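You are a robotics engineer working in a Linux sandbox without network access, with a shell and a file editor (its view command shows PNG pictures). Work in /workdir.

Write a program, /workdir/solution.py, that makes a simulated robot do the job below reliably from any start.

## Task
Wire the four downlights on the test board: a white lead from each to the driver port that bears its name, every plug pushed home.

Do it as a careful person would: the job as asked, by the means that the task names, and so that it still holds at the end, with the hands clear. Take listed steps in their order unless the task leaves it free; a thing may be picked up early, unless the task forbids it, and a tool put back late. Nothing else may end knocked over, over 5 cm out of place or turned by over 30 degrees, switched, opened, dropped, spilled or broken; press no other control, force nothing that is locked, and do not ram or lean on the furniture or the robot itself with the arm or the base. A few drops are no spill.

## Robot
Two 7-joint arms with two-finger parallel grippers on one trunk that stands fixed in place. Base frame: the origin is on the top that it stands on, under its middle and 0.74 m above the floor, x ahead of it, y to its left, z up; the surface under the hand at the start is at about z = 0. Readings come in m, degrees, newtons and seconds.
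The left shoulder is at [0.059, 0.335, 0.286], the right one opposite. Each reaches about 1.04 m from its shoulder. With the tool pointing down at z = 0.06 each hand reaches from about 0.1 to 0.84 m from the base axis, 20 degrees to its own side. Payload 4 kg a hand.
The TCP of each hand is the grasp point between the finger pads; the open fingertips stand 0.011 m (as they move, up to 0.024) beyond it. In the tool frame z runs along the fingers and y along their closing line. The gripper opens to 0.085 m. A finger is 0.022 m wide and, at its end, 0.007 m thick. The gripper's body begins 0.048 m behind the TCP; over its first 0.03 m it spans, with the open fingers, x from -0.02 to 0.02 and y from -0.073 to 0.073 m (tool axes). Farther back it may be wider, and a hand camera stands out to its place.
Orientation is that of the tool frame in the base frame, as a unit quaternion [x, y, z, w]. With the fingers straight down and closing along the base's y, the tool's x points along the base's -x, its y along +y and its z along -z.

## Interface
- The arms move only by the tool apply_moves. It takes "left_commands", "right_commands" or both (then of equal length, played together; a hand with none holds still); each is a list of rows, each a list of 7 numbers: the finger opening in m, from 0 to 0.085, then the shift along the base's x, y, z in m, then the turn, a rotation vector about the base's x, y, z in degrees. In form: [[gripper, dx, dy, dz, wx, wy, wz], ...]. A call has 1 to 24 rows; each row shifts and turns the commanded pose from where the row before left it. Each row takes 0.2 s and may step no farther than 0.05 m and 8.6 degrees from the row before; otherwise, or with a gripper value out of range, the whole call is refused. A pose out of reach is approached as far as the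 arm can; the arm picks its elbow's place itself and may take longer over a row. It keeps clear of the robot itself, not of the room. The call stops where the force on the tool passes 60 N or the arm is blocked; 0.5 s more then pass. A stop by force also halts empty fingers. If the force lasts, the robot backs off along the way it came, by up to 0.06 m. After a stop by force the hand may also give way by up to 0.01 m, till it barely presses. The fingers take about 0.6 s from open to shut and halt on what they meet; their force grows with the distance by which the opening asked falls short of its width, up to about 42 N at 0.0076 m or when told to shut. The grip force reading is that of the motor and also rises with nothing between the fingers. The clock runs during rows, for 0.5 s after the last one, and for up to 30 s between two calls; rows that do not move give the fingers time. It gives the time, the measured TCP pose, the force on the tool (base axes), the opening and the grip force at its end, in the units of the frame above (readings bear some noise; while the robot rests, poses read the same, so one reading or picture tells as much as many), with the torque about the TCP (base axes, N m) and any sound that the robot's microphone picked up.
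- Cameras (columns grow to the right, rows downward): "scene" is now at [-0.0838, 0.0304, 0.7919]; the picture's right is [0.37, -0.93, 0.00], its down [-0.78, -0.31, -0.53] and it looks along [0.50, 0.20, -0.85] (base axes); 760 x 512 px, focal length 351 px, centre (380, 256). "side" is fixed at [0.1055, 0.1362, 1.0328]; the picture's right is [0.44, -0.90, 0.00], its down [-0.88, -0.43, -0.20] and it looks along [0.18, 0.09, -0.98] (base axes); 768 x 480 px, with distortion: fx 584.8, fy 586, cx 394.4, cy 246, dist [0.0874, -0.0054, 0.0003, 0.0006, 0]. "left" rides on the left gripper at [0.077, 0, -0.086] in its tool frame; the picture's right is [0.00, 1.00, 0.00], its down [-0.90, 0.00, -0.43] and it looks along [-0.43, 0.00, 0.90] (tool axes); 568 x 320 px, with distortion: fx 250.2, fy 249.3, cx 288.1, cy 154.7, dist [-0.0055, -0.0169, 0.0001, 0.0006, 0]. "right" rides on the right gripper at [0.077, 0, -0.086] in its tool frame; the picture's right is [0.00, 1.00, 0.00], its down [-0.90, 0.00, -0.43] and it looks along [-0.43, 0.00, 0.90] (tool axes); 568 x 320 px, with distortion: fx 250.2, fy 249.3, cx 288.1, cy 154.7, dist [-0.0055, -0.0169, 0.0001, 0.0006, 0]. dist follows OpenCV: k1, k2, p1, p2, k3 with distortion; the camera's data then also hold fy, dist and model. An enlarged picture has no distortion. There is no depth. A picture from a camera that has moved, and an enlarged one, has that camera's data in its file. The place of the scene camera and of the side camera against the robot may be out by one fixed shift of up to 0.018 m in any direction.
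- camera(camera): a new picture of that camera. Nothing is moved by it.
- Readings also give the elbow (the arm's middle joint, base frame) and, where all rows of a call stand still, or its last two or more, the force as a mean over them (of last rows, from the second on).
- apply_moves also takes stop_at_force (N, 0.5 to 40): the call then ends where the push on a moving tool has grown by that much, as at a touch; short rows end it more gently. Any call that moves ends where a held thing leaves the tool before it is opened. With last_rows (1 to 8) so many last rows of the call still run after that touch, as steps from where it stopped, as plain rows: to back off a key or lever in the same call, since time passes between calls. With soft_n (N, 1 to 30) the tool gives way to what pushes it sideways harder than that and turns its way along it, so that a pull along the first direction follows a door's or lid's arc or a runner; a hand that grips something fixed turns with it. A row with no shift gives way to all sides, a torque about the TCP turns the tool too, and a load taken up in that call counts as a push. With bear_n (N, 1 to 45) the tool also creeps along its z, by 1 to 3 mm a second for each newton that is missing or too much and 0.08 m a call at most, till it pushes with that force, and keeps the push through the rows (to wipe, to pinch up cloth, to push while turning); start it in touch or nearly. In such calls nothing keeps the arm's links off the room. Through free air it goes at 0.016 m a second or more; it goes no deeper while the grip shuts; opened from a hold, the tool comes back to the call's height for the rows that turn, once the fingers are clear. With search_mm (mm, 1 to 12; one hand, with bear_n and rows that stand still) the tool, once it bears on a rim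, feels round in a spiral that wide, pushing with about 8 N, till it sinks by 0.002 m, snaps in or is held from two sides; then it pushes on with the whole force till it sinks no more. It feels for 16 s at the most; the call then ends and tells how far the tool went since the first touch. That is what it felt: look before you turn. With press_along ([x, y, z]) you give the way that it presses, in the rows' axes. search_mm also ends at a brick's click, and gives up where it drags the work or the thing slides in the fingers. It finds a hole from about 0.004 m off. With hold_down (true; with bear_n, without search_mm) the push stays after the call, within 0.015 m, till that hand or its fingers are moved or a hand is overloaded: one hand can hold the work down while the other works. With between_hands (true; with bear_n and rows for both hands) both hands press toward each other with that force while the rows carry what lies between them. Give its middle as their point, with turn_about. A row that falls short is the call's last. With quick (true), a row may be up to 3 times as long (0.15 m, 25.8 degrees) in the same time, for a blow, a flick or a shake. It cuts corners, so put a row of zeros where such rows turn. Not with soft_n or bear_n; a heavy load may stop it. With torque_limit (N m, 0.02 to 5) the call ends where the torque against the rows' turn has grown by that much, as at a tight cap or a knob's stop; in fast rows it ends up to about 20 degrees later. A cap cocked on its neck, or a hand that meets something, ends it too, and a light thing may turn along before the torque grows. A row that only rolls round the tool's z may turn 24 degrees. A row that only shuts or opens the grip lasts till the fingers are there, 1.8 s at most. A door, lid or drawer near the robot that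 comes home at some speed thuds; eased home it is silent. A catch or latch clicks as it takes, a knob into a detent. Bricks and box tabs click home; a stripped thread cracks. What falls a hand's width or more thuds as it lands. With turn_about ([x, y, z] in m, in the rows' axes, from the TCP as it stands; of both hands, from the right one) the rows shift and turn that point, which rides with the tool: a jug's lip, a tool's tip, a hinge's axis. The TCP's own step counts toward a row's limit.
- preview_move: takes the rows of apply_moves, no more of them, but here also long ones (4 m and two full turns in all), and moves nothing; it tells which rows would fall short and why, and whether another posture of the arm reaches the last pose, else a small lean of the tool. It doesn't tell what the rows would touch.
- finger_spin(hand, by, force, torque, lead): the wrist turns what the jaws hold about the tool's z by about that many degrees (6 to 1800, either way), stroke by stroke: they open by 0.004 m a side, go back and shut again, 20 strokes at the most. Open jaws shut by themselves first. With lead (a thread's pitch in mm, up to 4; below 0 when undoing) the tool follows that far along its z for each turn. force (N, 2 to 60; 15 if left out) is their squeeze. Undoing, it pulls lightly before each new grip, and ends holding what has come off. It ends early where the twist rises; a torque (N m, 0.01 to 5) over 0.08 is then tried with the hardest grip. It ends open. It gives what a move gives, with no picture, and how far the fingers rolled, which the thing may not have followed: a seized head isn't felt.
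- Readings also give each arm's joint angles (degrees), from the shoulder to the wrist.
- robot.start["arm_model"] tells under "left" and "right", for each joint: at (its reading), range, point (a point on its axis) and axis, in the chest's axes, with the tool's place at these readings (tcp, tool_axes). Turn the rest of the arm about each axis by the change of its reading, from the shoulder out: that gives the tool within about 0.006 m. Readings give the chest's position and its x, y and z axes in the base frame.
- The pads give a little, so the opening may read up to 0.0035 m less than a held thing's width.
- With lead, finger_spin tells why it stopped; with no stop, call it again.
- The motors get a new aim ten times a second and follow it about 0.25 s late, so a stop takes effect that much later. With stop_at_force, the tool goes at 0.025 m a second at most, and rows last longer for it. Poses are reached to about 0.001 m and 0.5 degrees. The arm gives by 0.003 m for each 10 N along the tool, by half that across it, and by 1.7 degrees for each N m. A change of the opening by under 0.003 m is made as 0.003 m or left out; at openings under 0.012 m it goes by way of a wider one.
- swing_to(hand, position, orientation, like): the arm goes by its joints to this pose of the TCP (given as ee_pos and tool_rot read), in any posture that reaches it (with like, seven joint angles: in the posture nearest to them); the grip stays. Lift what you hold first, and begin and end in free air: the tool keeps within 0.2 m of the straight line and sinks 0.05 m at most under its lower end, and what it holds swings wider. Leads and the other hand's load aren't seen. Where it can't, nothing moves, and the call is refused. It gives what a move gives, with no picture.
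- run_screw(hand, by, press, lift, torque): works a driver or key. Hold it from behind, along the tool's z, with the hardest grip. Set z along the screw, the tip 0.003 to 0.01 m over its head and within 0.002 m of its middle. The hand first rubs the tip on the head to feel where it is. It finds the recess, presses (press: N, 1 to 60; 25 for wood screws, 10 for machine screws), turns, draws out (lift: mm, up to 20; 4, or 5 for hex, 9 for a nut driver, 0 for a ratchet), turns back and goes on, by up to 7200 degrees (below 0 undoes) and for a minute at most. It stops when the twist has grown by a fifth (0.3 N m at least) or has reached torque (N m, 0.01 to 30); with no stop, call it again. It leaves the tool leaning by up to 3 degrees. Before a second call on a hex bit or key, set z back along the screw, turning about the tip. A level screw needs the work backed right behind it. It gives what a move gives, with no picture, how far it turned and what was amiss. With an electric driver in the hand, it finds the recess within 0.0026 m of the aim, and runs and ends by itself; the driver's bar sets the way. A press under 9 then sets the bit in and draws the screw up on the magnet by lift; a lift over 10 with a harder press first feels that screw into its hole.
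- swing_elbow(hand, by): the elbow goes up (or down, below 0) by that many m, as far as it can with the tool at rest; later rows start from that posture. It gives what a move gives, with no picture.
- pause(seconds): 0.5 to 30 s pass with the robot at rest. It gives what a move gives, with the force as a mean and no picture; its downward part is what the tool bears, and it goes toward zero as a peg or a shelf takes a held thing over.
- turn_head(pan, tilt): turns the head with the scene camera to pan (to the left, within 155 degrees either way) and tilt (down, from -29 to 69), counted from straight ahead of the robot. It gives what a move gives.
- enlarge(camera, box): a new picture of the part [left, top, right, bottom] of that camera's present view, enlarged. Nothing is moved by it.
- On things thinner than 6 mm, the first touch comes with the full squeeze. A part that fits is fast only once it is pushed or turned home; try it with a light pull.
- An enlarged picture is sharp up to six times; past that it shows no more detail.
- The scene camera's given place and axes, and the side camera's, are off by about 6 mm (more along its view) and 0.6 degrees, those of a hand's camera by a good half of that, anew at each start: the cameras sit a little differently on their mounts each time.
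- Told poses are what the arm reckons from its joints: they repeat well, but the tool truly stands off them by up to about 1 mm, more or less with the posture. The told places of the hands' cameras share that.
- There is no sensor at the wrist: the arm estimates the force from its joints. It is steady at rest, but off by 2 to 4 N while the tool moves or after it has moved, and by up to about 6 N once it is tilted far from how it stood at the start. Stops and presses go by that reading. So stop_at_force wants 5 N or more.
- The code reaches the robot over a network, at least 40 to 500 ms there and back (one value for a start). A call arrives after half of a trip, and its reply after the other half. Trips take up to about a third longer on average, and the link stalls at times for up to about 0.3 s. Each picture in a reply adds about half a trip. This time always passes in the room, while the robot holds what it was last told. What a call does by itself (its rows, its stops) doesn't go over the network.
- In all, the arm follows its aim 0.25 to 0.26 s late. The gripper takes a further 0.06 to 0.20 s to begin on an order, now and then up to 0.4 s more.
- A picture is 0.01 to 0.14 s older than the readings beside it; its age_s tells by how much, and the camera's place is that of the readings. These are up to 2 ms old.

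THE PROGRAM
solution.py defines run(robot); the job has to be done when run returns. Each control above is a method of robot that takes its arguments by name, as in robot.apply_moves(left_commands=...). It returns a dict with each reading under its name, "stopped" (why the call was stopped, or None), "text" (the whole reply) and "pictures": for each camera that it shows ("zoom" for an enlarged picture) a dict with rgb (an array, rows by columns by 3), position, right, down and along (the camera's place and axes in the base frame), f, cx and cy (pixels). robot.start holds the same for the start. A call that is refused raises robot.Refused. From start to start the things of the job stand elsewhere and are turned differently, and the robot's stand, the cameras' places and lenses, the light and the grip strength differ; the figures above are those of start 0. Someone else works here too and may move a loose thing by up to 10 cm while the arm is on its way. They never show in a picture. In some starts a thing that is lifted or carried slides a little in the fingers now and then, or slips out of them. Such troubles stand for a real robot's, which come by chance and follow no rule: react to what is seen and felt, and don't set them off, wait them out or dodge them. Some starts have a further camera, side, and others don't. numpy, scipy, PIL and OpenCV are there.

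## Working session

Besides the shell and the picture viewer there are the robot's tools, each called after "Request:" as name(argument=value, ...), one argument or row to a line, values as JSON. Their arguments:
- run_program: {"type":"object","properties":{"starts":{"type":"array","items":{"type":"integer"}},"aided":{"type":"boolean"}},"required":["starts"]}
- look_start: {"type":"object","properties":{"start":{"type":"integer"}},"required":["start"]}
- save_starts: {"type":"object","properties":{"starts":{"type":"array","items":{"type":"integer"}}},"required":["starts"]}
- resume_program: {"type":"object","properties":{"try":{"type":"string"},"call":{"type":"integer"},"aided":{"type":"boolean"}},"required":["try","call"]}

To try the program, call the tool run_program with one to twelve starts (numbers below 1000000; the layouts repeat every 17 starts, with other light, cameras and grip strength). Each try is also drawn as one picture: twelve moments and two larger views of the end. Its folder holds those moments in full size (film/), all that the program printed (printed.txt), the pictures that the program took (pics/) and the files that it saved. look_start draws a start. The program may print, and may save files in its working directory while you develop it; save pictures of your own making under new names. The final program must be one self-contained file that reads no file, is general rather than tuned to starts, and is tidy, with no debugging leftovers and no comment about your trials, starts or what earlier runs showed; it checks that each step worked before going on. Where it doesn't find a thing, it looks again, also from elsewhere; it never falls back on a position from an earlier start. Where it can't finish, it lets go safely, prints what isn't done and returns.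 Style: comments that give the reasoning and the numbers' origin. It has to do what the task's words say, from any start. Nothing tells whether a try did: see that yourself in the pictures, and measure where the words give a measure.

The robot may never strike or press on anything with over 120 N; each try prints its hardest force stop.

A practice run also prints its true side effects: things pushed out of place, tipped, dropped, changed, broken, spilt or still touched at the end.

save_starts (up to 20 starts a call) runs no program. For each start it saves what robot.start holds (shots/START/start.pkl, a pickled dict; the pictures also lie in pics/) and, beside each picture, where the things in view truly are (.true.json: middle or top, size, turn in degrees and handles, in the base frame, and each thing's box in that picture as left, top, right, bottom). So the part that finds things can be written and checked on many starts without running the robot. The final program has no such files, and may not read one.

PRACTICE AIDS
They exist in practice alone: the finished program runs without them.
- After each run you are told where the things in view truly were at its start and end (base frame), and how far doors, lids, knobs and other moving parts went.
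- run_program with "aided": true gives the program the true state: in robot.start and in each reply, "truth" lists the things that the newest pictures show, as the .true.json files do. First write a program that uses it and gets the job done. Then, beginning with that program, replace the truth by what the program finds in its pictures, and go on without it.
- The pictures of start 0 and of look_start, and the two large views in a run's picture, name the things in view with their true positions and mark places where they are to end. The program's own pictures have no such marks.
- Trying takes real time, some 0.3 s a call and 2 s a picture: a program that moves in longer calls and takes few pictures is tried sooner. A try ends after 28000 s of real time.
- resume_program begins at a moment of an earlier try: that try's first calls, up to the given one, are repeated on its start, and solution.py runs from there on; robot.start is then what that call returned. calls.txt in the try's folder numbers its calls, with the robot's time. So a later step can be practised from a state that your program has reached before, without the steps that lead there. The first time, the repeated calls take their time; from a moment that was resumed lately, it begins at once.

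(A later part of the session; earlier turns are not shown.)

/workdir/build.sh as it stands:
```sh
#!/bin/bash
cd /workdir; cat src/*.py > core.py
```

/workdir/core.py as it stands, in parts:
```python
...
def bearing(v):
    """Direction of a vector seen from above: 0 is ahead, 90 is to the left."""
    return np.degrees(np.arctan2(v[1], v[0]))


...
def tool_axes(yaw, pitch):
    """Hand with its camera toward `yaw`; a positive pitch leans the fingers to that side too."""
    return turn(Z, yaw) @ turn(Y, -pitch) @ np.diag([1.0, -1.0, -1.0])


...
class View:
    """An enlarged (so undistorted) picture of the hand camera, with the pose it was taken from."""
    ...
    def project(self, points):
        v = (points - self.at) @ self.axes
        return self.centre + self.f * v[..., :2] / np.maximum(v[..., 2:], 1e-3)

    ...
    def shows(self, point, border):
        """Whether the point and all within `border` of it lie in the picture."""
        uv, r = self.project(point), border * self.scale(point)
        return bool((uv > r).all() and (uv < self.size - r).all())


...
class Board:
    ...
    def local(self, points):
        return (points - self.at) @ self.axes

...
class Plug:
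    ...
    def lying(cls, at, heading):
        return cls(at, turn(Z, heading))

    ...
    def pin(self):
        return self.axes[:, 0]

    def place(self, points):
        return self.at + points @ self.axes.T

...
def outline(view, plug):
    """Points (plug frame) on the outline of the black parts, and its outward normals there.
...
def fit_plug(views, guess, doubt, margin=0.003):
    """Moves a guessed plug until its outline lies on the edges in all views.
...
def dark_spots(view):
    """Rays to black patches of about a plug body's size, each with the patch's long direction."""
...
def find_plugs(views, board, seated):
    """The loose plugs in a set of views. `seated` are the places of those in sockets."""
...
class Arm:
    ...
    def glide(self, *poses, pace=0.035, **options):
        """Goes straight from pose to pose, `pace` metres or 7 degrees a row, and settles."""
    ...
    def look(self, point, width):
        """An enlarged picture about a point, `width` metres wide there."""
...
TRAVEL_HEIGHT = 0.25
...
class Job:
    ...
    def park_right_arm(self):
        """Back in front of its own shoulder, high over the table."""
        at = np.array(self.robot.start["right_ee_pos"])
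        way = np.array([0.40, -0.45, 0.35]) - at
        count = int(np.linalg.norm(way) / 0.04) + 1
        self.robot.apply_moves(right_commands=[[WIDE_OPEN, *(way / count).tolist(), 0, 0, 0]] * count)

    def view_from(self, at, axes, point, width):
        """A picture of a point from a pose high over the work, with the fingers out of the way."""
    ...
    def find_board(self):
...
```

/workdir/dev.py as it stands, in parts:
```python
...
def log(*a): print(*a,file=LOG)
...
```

```bash
cd /workdir && ls runs/006_start0 && grep -v '^      #' runs/006_start0/log.txt | cut -c1-260
```

```text
calls.txt
film
film.png
log.txt
pics
printed.txt
solution.py
views.pkl
< find_board  @ 1 24
  board [0.2127 0.2591 0.0001] -0.012504497826099836 {0: 6, 1: 7, 2: 4, 3: 5} [-0.0039 -0.0022 -0.0053  0.006   0.0028 -0.0022]
< survey  @ 24 49
      (0.3838 -0.0775 0.0046 h-80 p-3.9 r-5)0.90 (0.3270 0.0429 0.0062 h-70 p7.7 r-5)0.84 (0.2851 0.0457 0.0062 h-90 p0.8 r-8)0.76 (0.4391 0.1264 0.0052 h-80 p10.1 r-3)0.88 (0.2838 0.4248 0.0087 h102 p4.3 r6)0.60 (0.2981 0.5443 0.0047 h92 p3.0 r9)0.81 (0.3340 
      err [2.9, 1.4, 1.5, 2.4, 2.0, 2.6, 1.9, 2.0]
> wire [1] @ 49 69.2
  > find_lead [] @ 49 69.2
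    > move_plug [(0.2851 0.0457 0.0062 h-90 p0.8 r-8) [ 0.2851 -0.0243  0.0062] -1] @ 49 69.2
    < clear_spot (0.3227 -0.0309 0.0066 h-90 p0.0 r0) @ 49 49
    < inspect [(0.2847 0.0452 0.0054 h-90 p-2.4 r-1) a(80, 3) [V51 V53]] @ 49 53
      true-est [0.3 1.8 1.6] true tilt 90
    > pick [(0.2847 0.0452 0.0054 h-90 p-2.4 r-1) G(t0 c1 l-16 f0 u0.001) [V51 V53]] @ 53 79.2
    < pick (0.0000 0.0000 0.0235 h0 p0.0 r0) @ 53 59
    < move_plug (0.3227 -0.0309 0.0066 h-90 p0.0 r0) @ 49 65
    < survey  @ 65 90
      (0.3842 -0.0774 0.0052 h-81 p-5.9 r-6)0.91 (0.3217 -0.0321 0.0059 h-86 p-11.4 r-8)0.85 (0.3276 0.0407 0.0063 h-70 p4.0 r-3)0.68 (0.4388 0.1266 0.0029 h-80 p4.9 r-2)0.89 (0.2824 0.4252 0.0078 h103 p1.7 r1)0.53 (0.3170 0.4769 0.0060 h75 p6.4 r5)0.70 (0.298
      err [2.2, 2.4, 1.5, 4.3, 1.0, 1.5, 2.8, 1.4]
  < find_lead [(0.3217 -0.0321 0.0059 h-86 p-11.4 r-8) (0.3170 0.4769 0.0060 h75 p6.4 r5)] @ 49 90
  < inspect [(0.3221 -0.0319 0.0072 h-86 p-10.8 r-1) [] [V92 V94]] @ 90 94
      true-est [-0.1  0.9  0.8] true tilt 82
  > pick [(0.3221 -0.0319 0.0072 h-86 p-10.8 r-1) G(t45 c1 l0 f0.001 u0.0005) [V92 V94]] @ 94 139.6
  < pick (-0.0020 0.0000 0.0246 h0 p45.0 r0) @ 94 100
  > plug_in [(-0.0020 0.0000 0.0246 h0 p45.0 r0) 1] @ 100 152.9
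    < in_hand [(-0.0029 -0.0006 0.0235 h0 p44.8 r0) 0.4483] @ 102 103
      true-est [ 1.4 -0.8 -0.3] true tilt 4 est pin [ 0.0117 -0.0044 -1.    ]
    ! # 105 the left tool went since the first touch: [0.0027, -0.0001, -0.0098] heard: snap stopped in row 5 (left hand): it sank and bears again, or is held from two sides; the commanded pose is now the measured one
  < survey  @ 108 133
      (0.3842 -0.0772 0.0051 h-78 p2.9 r-6)0.88 (0.3277 0.0404 0.0055 h-70 p5.5 r-7)0.87 (0.4392 0.1263 0.0051 h-80 p8.0 r-3)0.92 (0.2833 0.4250 0.0074 h103 p2.7 r5)0.60 (0.3166 0.4624 0.0060 h75 p8.4 r6)0.75 (0.2981 0.5441 0.0047 h92 p4.2 r8)0.84 (0.3621 0.63
      err [2.2, 2.2, 2.5, 0.5, 1.3, 2.6, 1.6]
  < inspect [(0.3164 0.4625 0.0049 h77 p0.7 r1) a(144, 3) [V135 V137]] @ 133 137
      true-est [0.6 0.5 2.1] true tilt 89
  > move_plug [(0.3166 0.4624 0.0060 h75 p8.4 r6) [0.3166 0.4624 0.006 ] 1 [0.2297 0.0891 0.0406]] @ 137 208.4
    < clear_spot (0.3428 0.4591 0.0066 h90 p0.0 r0) @ 137 137
    < inspect [(0.3168 0.4625 0.0061 h77 p0.1 r1) a(149, 3) [V139 V141]] @ 137 141
      true-est [0.2 0.5 0.9] true tilt 89
    > pick [(0.3168 0.4625 0.0061 h77 p0.1 r1) G(t0 c1 l8 f0 u0.001) [V139 V141]] @ 141 212.5
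    < pick (0.0000 0.0000 0.0210 h0 p0.0 r0) @ 141 147
  < move_plug (0.3428 0.4591 0.0066 h90 p0.0 r0) @ 137 153
  < survey  @ 153 166
      (0.3844 -0.0776 0.0053 h-80 p-2.8 r-6)0.92 (0.3284 0.0400 0.0064 h-69 p8.1 r-10)0.85 (0.4393 0.1265 0.0054 h-80 p9.7 r-3)0.91 (0.2868 0.4234 0.0073 h111 p-2.6 r10)0.64 (0.3416 0.4599 0.0049 h79 p8.7 r10)0.82 (0.2995 0.5435 0.0061 h99 p-4.6 r14)0.83 (0.36
      err [2.4, 2.1, 2.3, 1.2, 2.4, 1.1, 1.3]
  < inspect [(0.3417 0.4601 0.0055 h82 p-0.7 r14) a(135, 3) [V168 V170]] @ 166 170
      true-est [0.3 0.9 1.5] true tilt 90
  > pick [(0.3417 0.4601 0.0055 h82 p-0.7 r14) G(t45 c1 l0 f0.001 u0.0005) [V168 V170]] @ 170 259.4
  < pick (-0.0020 0.0000 0.0246 h0 p45.0 r0) @ 170 176
  > plug_in [(-0.0020 0.0000 0.0246 h0 p45.0 r0) 7] @ 176 274.5
    < in_hand [(-0.0017 0.0002 0.0260 h0 p44.4 r0) 1] @ 178 179
      true-est [1.4 0.2 0.7] true tilt 0 est pin [ 0.0094  0.0038 -1.    ]
    ! # 181 the left tool went since the first touch: [0.0013, 0.0, -0.009] heard: snap stopped in row 5 (left hand): it sank and bears again, or is held from two sides; the commanded pose is now the measured one
  < survey  @ 184 209
      (0.3833 -0.0759 0.0036 h-74 p1.4 r-5)0.89 (0.3271 0.0407 0.0042 h-70 p5.2 r-7)0.84 (0.4395 0.1271 0.0079 h-79 p14.8 r-4)0.89 (0.2822 0.4178 0.0070 h81 p6.6 r6)0.54 (0.2989 0.5439 0.0055 h93 p5.6 r8)0.80 (0.3625 0.6330 0.0072 h104 p-10.1 r9)0.85
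      err [3.6, 3.2, 1.4, 0.3, 1.9, 1.1]
> wire [2] @ 209 322.2
  > find_lead [] @ 209 322.2
    > move_plug [(0.3271 0.0407 0.0042 h-70 p5.2 r-7) [ 0.3271 -0.0293  0.0042] -1] @ 209 322.2
    < clear_spot (0.3227 -0.0309 0.0066 h-90 p0.0 r0) @ 209 209
    < inspect [(0.3276 0.0403 0.0056 h-72 p-1.2 r-2) a(250, 3) [V211 V213]] @ 209 213
      true-est [0.4 1.7 1.4] true tilt 90
    > pick [(0.3276 0.0403 0.0056 h-72 p-1.2 r-2) G(t0 c1 l0 f0 u0.001) [V211 V213]] @ 213 335.6
    < pick (0.0000 0.0000 0.0185 h0 p0.0 r0) @ 213 219
    < move_plug (0.3227 -0.0309 0.0066 h-90 p0.0 r0) @ 209 225
    ! # 251 left hand out of reach, approached as far as the arm can: row 4 (row 4: joint 6 at its end (1 is at the shoulder); short by 0.015 m and 1.0 degrees)
    FAILED survey the arm can't get there (it found no way there; nothing moved) @ 252
  FAILED find_lead the arm can't get there (it found no way there; nothing moved) @ 252
FAILED wire the arm can't get there (it found no way there; nothing moved) @ 252
Traceback (most recent call last):
  File "/workdir/core.py", line 625, in swing
    self.reading = self.robot.swing_to(
                   ~~~~~~~~~~~~~~~~~~~^
  File "/workdir/dev.py", line 24, in call
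    r=f(**kw)
Refused: it found no way there; nothing moved

During handling of the above exception, another exception occurred:

Traceback (most recent call last):
  File "/workdir/dev.py", line 72, in run
    try: (body or core.run)(SPY)
         ~~~~~~~~~~~~~~~~~~^^^^^
  File "/workdir/core.py", line 1046, in run
    Job(robot).run()
    ~~~~~~~~~~~~~~^^
  File "/workdir/core.py", line 1041, in run
    self.wire(light)
    ~~~~~~~~~^^^^^^^
  File "/workdir/dev.py", line 50, in g
    try: r=f(self,*a,**k)
           ~^^^^^^^^^^^^^
  File "/workdir/core.py", line 1009, in wire
    ends = list(self.find_lead())
                ~~~~~~~~~~~~~~^^
  File "/workdir/dev.py", line 50, in g
    try: r=f(self,*a,**k)
           ~^^^^^^^^^^^^^
  File "/workdir/core.py", line 1002, in find_lead
    now = self.resurvey({plug: spot})
  File "/workdir/core.py", line 985, in resurvey
    self.survey()
    ~~~~~~~~~~~^^
  File "/workdir/dev.py", line 50, in g
    try: r=f(self,*a,**k)
           ~^^^^^^^^^^^^^
  File "/workdir/core.py", line 791, in survey
    views.append(self.view_from(board.at + board.axes @ [out, y, TRAVEL_HEIGHT + 0.02],
                 ~~~~~~~~~~~~~~^^^^^^^^^^^^^^^^^^^^^^^^^^^^^^^^^^^^^^^^^^^^^^^^^^^^^^^^
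  File "/workdir/core.py", line 743, in view_from
    arm.swing(at, axes)
    ~~~~~~~~~^^^^^^^^^^
  File "/workdir/core.py", line 629, in swing
    raise Failed(f"the arm can't get there ({refusal})")
core.Failed: the arm can't get there (it found no way there; nothing moved)

real 385 calls 252
```

```bash
cd /workdir && ls runs/ | tail -20; ls runs/006_start0/film runs/006_start0/pics | head -50; cat tmp/cat.py; grep '^      #' runs/006_start0/log.txt | tail -8
```

```text
002_start0
003_start0
004_start0
005_start0
005_start1
005_start11
005_start12
005_start2
005_start3
005_start4
005_start5
005_start6
005_start7
005_start8
005_start9
006_start0
runs/006_start0/film:
00_0s.png
01_28s.png
02_46s.png
03_77s.png
04_98s.png
05_125s.png
06_149s.png
07_186s.png
08_220s.png
09_273s.png
10_322s.png
11_396s.png

runs/006_start0/pics:
000_left.json
000_left.png
000_right.json
000_right.png
000_scene.json
000_scene.png
000_side.json
000_side.png
006_zoom.json
006_zoom.png
008_zoom.json
008_zoom.png
011_zoom.json
011_zoom.png
013_zoom.json
013_zoom.png
015_zoom.json
015_zoom.png
018_zoom.json
018_zoom.png
020_zoom.json
020_zoom.png
023_zoom.json
023_zoom.png
025_zoom.json
025_zoom.png
027_zoom.json
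027_zoom.png
030_zoom.json
030_zoom.png
033_zoom.json
033_zoom.png
036_zoom.json
036_zoom.png
038_zoom.json
import sys,cv2,numpy as np
# usage: cat.py out cols files...
out,cols=sys.argv[1],int(sys.argv[2])
ims=[]
for f in sys.argv[3:]:
    im=cv2.imread(f); cv2.putText(im,f.split('/')[-1][:-4],(4,14),0,0.45,(0,255,255),1); ims.append(im)
H=max(i.shape[0] for i in ims);W=max(i.shape[1] for i in ims)
rows=(len(ims)+cols-1)//cols
M=np.zeros((rows*H,cols*W,3),np.uint8)
for k,i in enumerate(ims): M[k//cols*H:k//cols*H+i.shape[0],k%cols*W:k%cols*W+i.shape[1]]=i
cv2.imwrite(out,M)
      # 237 371.9 apply 5  [0.412, 0.6594, 0.2697] F [-1.2, -0.5, -1.7] o 0.0852 q [-29, 28, 20, 77, -6, 80, 48]
      # 239 376.4 apply 4  [0.3223, 0.7392, 0.27] F [3.1, -0.1, -1.3] o 0.0852 q [-42, 28, 21, 77, -6, 78, 62]
      # 241 378.3 apply 5  [0.3225, 0.5786, 0.2701] F [0.1, 0.4, -2.6] o 0.0852 q [-26, 12, 18, 100, 0, 72, 44]
      # 243 380.2 apply 5  [0.322, 0.419, 0.2705] F [2.1, 2.2, -1.9] o 0.0852 q [-10, 2, 8, 112, 2, 71, 17]
      # 245 382.2 apply 5  [0.3224, 0.2588, 0.2701] F [2.0, 0.6, -0.6] o 0.0852 q [6, 2, -8, 112, -1, 71, -13]
      # 247 384.2 apply 5  [0.3224, 0.0989, 0.2706] F [-1.0, 2.5, -0.1] o 0.0852 q [23, 12, -18, 101, 0, 71, -42]
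      # 249 386.2 apply 5  [0.3225, -0.061, 0.2701] F [0.3, 1.5, -1.9] o 0.0852 q [41, 28, -20, 79, 5, 77, -60]
      # 251 396.1 apply 6  [0.4845, -0.0901, 0.2703] F [1.3, -0.1, -1.5] o 0.0852 q [36, 62, -18, 15, 1, 118, -46] left hand out of reach, approached as far as the arm can: row 4 (row 4: joint 6 at its end (1 is at the shoulder); short by 0.015 m and 1.0 degrees)
```

View /workdir/runs/006_start0/film.png

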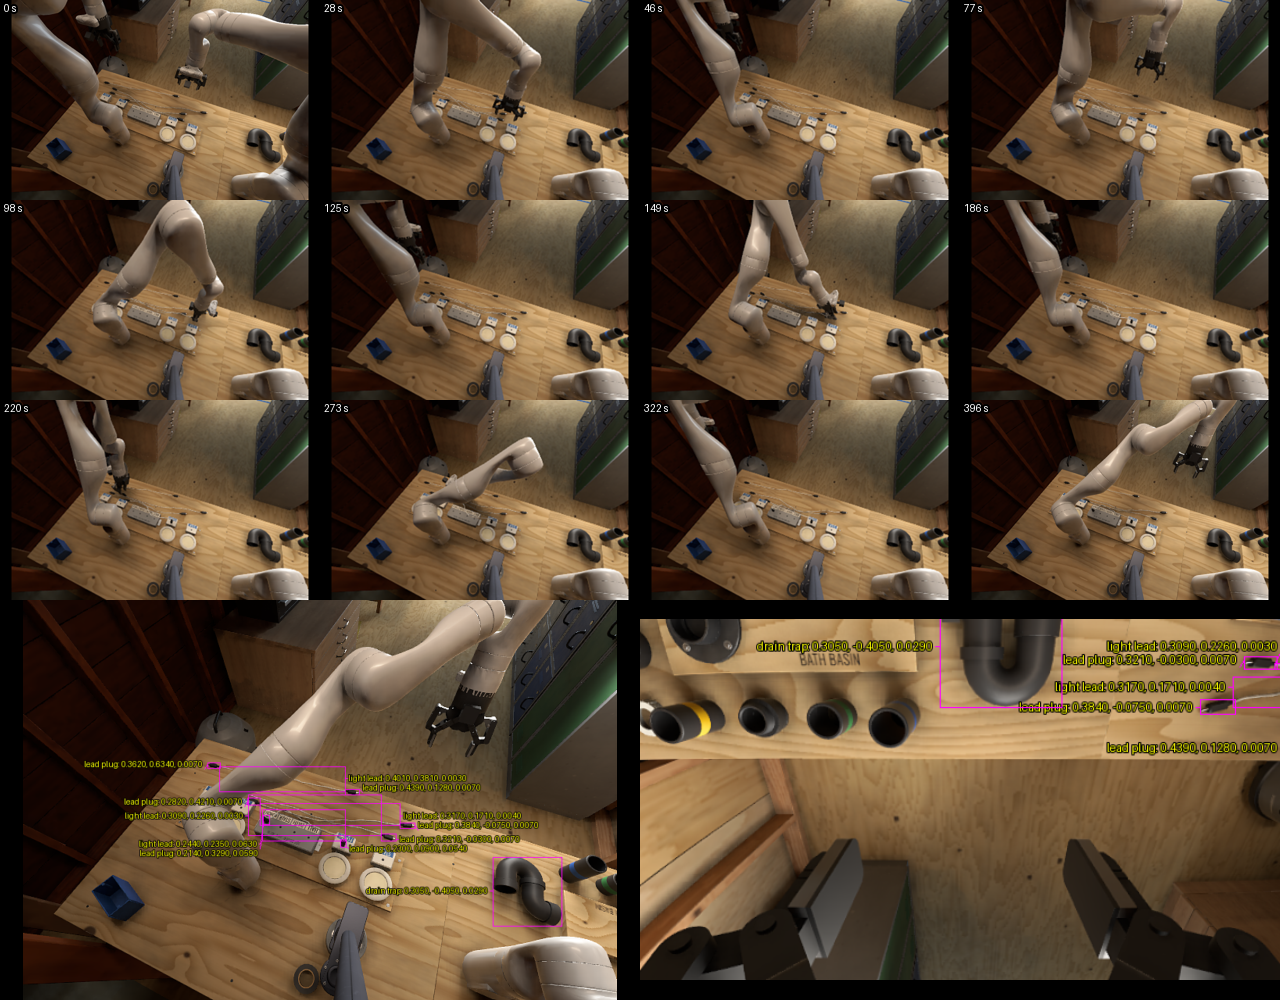

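```bash
cd /workdir && ls runs/006_start0/pics/*.png | tail -14; python tmp/cat.py tmp/m.png 2 $(ls runs/006_start0/pics/*.png | tail -12 | head -6); python -c "
import cv2;i=cv2.imread('/workdir/tmp/m.png');print(i.shape)"
```

```text
runs/006_start0/pics/248_zoom.png
runs/006_start0/pics/252_zoom.png
runs/006_start0/pics/265_zoom.png
runs/006_start0/pics/267_zoom.png
runs/006_start0/pics/269_zoom.png
runs/006_start0/pics/271_zoom.png
runs/006_start0/pics/273_zoom.png
runs/006_start0/pics/275_zoom.png
runs/006_start0/pics/277_zoom.png
runs/006_start0/pics/279_zoom.png
runs/006_start0/pics/282_zoom.png
runs/006_start0/pics/284_zoom.png
runs/006_start0/pics/286_zoom.png
runs/006_start0/pics/288_zoom.png
(957, 1136, 3)
```

View /workdir/tmp/m.png

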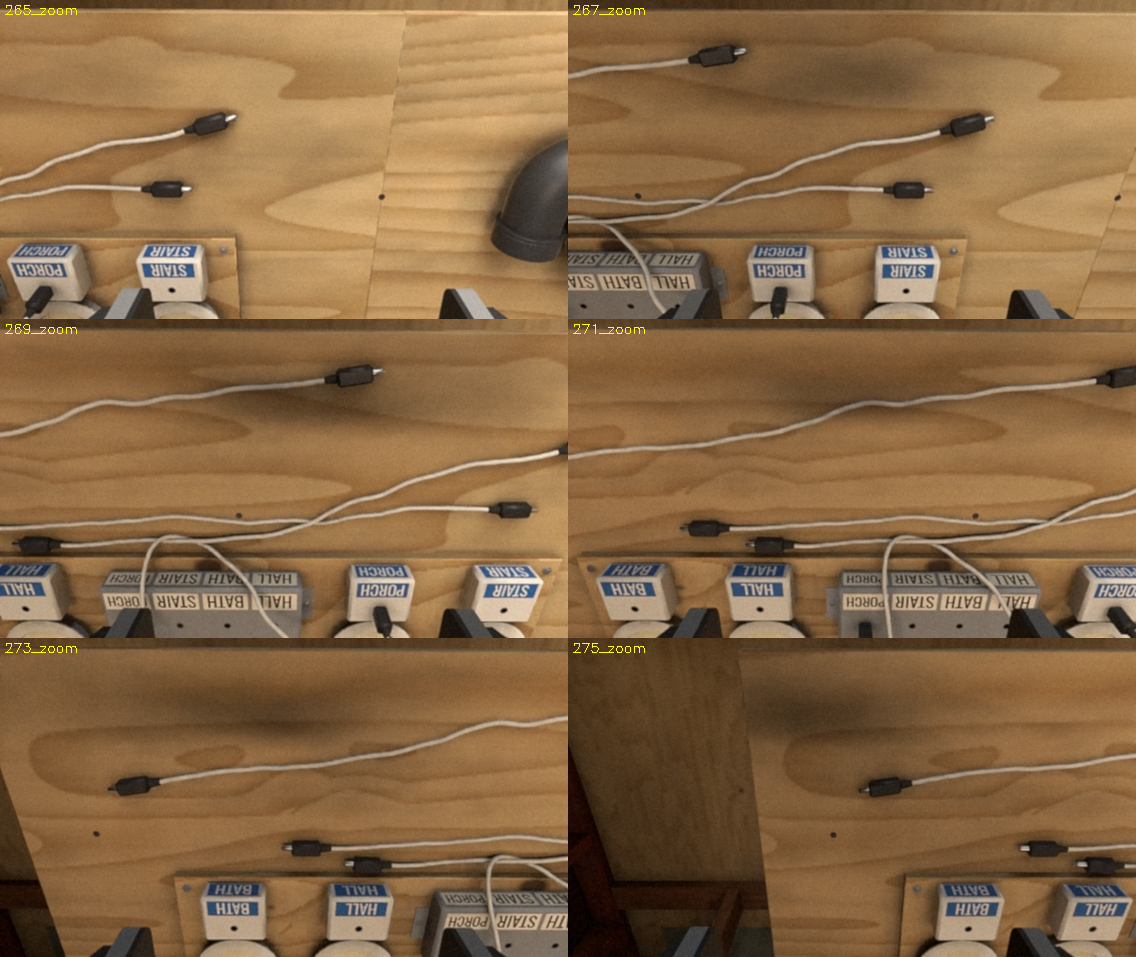

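```bash
cd /workdir && cat > tmp/rp.py <<'EOF'
"""replay helper: rp.load(run) -> dict call no -> View (with .truth, .file)"""
import sys,glob,pickle,re,numpy as np,cv2
sys.path.insert(0,'/workdir')
import core
np.set_printoptions(precision=4,suppress=True,linewidth=200)
def pl(p): return f'({p.at[0]:.4f} {p.at[1]:.4f} {p.at[2]:.4f} h{core.bearing(p.pin):.0f} p{np.degrees(np.arcsin(p.pin[2])):.1f} r{np.degrees(np.arcsin(p.axes[2,1])):.0f})'
def load(run):
    d=f'/workdir/runs/{run}'
    V=pickle.load(open(d+'/views.pkl','rb'))
    by={}
    for f in sorted(glob.glob(d+'/pics/*_zoom.png')):
        im=cv2.imread(f)[...,::-1]; by[int(im.astype(np.int64).sum())]=(f,im)
    out={}
    mount=V[-1][2][1]
    for n,pic,a,truth,h in V:
        if h not in by: continue
        v=core.View(dict(pic,rgb=by[h][1]),a[0],mount); v.n=n; v.truth=truth; v.file=by[h][0]; out[n]=v
    m=re.search(r'board \[(.*?)\] (\S+)',open(d+'/log.txt').read())
    board=core.Board(*map(float,m[1].split()),float(m[2])) if m else None
    return out,board
def between(V,a,b): return [v for n,v in V.items() if a<n<=b]
def draw(v,plugs,k=1):
    im=cv2.resize(np.ascontiguousarray(v.rgb[...,::-1]).astype(np.uint8),None,fx=k,fy=k,interpolation=cv2.INTER_CUBIC)
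    for p in plugs:
        pts,_=core.outline(v,p)
        for uv in v.project(p.place(pts)): cv2.circle(im,tuple(((uv+0.5)*k-0.5).round().astype(int)),1,(0,255,0),-1)
        cv2.circle(im,tuple(((v.project(p.place(core.PIN_TIP*core.X))+0.5)*k).round().astype(int)),2,(0,0,255),-1)
    return im
def sheet(ims,cols,out='/workdir/tmp/m.png'):
    H=max(i.shape[0] for i in ims);W=max(i.shape[1] for i in ims)
    M=np.zeros(((len(ims)+cols-1)//cols*H,cols*W,3),np.uint8)
    for k,i in enumerate(ims): M[k//cols*H:k//cols*H+i.shape[0],k%cols*W:k%cols*W+i.shape[1]]=i
    cv2.imwrite(out,M)
EOF
cat > tmp/t2.py <<'EOF'
from rp import *
import time
V,board=load('006_start0')
vs=between(V,225,252)
seated=[board.sockets[k]+0.014*core.Z for k in (1,7)]
t=time.time()
for v in vs:
    print(v.n,[ (v.at+r*(0.0065-v.at[2])/r[2])[:2].round(3).tolist() for r,h in core.dark_spots(v)])
print(time.time()-t)
ps=core.find_plugs(vs,board,seated)
print(time.time()-t)
for p in ps: print(pl(p),p.share)
print(vs[3].truth)
EOF
cd tmp && python t2.py; nproc; python - <<'EOF'
import json
for s in (0,12):
    t=json.load(open(f'/workdir/shots/{s}/pics/000_scene.true.json'))
    t=t if isinstance(t,list) else t.get('things',t)
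    print(s,[(x['name'],x.get('centre',x.get('top'))) for x in t])
EOF
```

```text
228 [[0.187, 0.125], [0.322, -0.028], [0.384, -0.075]]
230 [[0.186, 0.1], [0.323, -0.029], [0.384, -0.075], [0.44, 0.128]]
232 [[0.187, 0.074], [0.228, 0.096], [0.282, 0.42], [0.322, -0.029], [0.439, 0.127]]
234 [[0.173, 0.326], [0.187, 0.05], [0.227, 0.08], [0.281, 0.42], [0.3, 0.48], [0.439, 0.131]]
236 [[0.281, 0.419], [0.3, 0.479], [0.363, 0.633]]
238 [[0.281, 0.417], [0.3, 0.478], [0.363, 0.632]]
240 [[0.363, 0.632]]
242 [[0.214, 0.34], [0.281, 0.419], [0.3, 0.479], [0.363, 0.632]]
244 [[0.179, 0.312], [0.301, 0.48], [0.364, 0.625]]
246 [[0.179, 0.34], [0.201, 0.061], [0.281, 0.421], [0.3, 0.479]]
248 [[0.2, 0.087], [0.322, -0.03]]
250 [[0.201, 0.113], [0.322, -0.029]]
1.752472162246704
8.268911123275757
(0.4393 0.1265 0.0061 h-80 p9.6 r-3) 0.9032258064516129
(0.2996 0.4802 0.0052 h87 p6.0 r9) 0.8270676691729323
(0.3210 -0.0310 0.0043 h-91 p-3.0 r-9) 0.8655256723716381
(0.3623 0.6329 0.0060 h103 p-10.5 r8) 0.8616352201257862
(0.3835 -0.0765 0.0036 h-75 p-1.8 r-5) 0.9146341463414634
[([0.439, 0.128, 0.007], 90), ([0.362, 0.634, 0.007], 90), ([0.384, -0.075, 0.007], 90), ([0.282, 0.421, 0.007], 90), ([0.23, 0.09, 0.054], 0), ([0.214, 0.329, 0.059], 2), ([0.321, -0.03, 0.007], 90), ([0.3, 0.481, 0.007], 90)]
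2
0 [('light lead', [0.401, 0.381, 0.003]), ('lead plug', [0.439, 0.128, 0.007]), ('lead plug', [0.362, 0.634, 0.007]), ('light lead', [0.335, 0.174, 0.004]), ('lead plug', [0.384, -0.076, 0.007]), ('lead plug', [0.283, 0.424, 0.007]), ('light lead', [0.296, 0.299, 0.004]), ('lead plug', [0.285, 0.047, 0.007]), ('lead plug', [0.334, 0.549, 0.007]), ('light lead', [0.3, 0.292, 0.003]), ('lead plug', [0.327, 0.044, 0.007]), ('lead plug', [0.299, 0.545, 0.007])]
12 [('light lead', [0.408, 0.406, 0.003]), ('lead plug', [0.416, 0.15, 0.007]), ('lead plug', [0.399, 0.662, 0.007]), ('light lead', [0.345, 0.171, 0.003]), ('lead plug', [0.319, -0.084, 0.007]), ('lead plug', [0.374, 0.425, 0.007]), ('light lead', [0.307, 0.404, 0.013]), ('lead plug', [0.227, 0.173, 0.051]), ('lead plug', [0.314, 0.655, 0.007]), ('light lead', [0.324, 0.211, 0.003]), ('lead plug', [0.373, -0.038, 0.007]), ('lead plug', [0.293, 0.464, 0.007])]
```

```bash
cd /workdir/tmp && cat > t3.py <<'EOF'
from rp import *
V,board=load('006_start0')
vs=between(V,225,252)
at=np.array([0.282,0.421,0.007])
near=[v for v in vs if v.shows(at,0.015)]
p,s=core.fit_plug(near,core.Plug.lying(at,88),np.array([0.004, 0.004, 0.004, 0.12, 0.15, 0.2]))
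print(pl(p),s)
ims=[]
for v in near:
    print(v.n,v.at,core.fit_plug([v],p,np.ones(6)*1e-5)[1])
    u=(v.project(at)*5).astype(int); im=np.pad(draw(v,[p],5),((150,150),(200,200),(0,0)))
    ims.append(im[u[1]+30:u[1]+270,u[0]+20:u[0]+380])
sheet(ims,3)
EOF
python t3.py
```

```text
(0.2814 0.4205 0.0093 h86 p21.6 r-11) 0.3584558823529412
232 [0.5009 0.1822 0.3532] 0.3157894736842105
234 [0.5009 0.3424 0.3531] 0.34523809523809523
236 [0.5005 0.5021 0.3528] 0.4027777777777778
238 [0.5005 0.6622 0.353 ] 0.3968253968253968
242 [0.4107 0.582  0.3531] 0.4
244 [0.4103 0.4223 0.3532] 0.4266666666666667
246 [0.4108 0.2618 0.353 ] 0.29347826086956524
```

View /workdir/tmp/m.png

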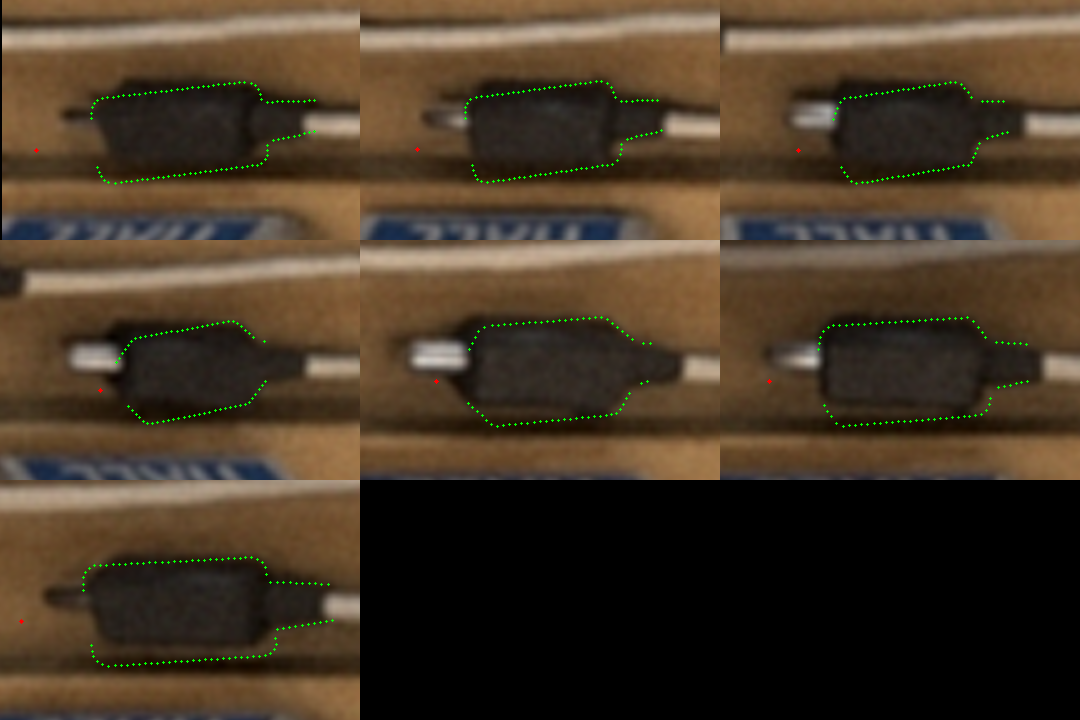

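```bash
cd /workdir && cat > solution.py <<'EOF'
import sys
sys.path.insert(0,'/workdir')
import dev, core, numpy as np
from core import *
def body(robot):
    job=Job(robot); job.park_right_arm(); job.find_board(); board=job.board
    T=[]
    for out,pitch,target,stagger in ((0.20,-5,0.13,0),(0.11,-5,0.02,0.08)):
        stops=np.arange(-0.40,0.45,0.16)+stagger
        if board.local(job.arm.aim[0])[1]>0: stops=stops[::-1]
        n0=robot.n
        for y in stops:
            job.view_from(board.at+board.axes@[out,y,TRAVEL_HEIGHT+0.02],tool_axes(board.yaw,pitch),board.at+board.axes@[target,y,0],0.5)
            for c,t in robot.truth:
                if all(np.linalg.norm(np.array(c)-u)>0.004 for u in T): T.append(np.array(c))
        dev.log('sweep',n0,robot.n)
    dev.log('truth',[list(map(float,t)) for t in T])
    for c in sorted(T,key=lambda c:c[1]):
        n0=robot.n
        over=np.append(c[:2],0.21)
        try:
            job.arm.glide((over+0.11*X+0.03*Y,tool_axes(0,-15)),pace=0.048); job.arm.look(c,0.13)
            job.arm.glide((over-0.04*X,tool_axes(0,-5)),pace=0.048); job.arm.look(c,0.13)
        except Failed as e: dev.log('failed',e)
        dev.log('close',n0,robot.n,list(map(float,c)))
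def run(robot): dev.run(robot,body)
EOF
./build.sh
```

```text
(no output)
```

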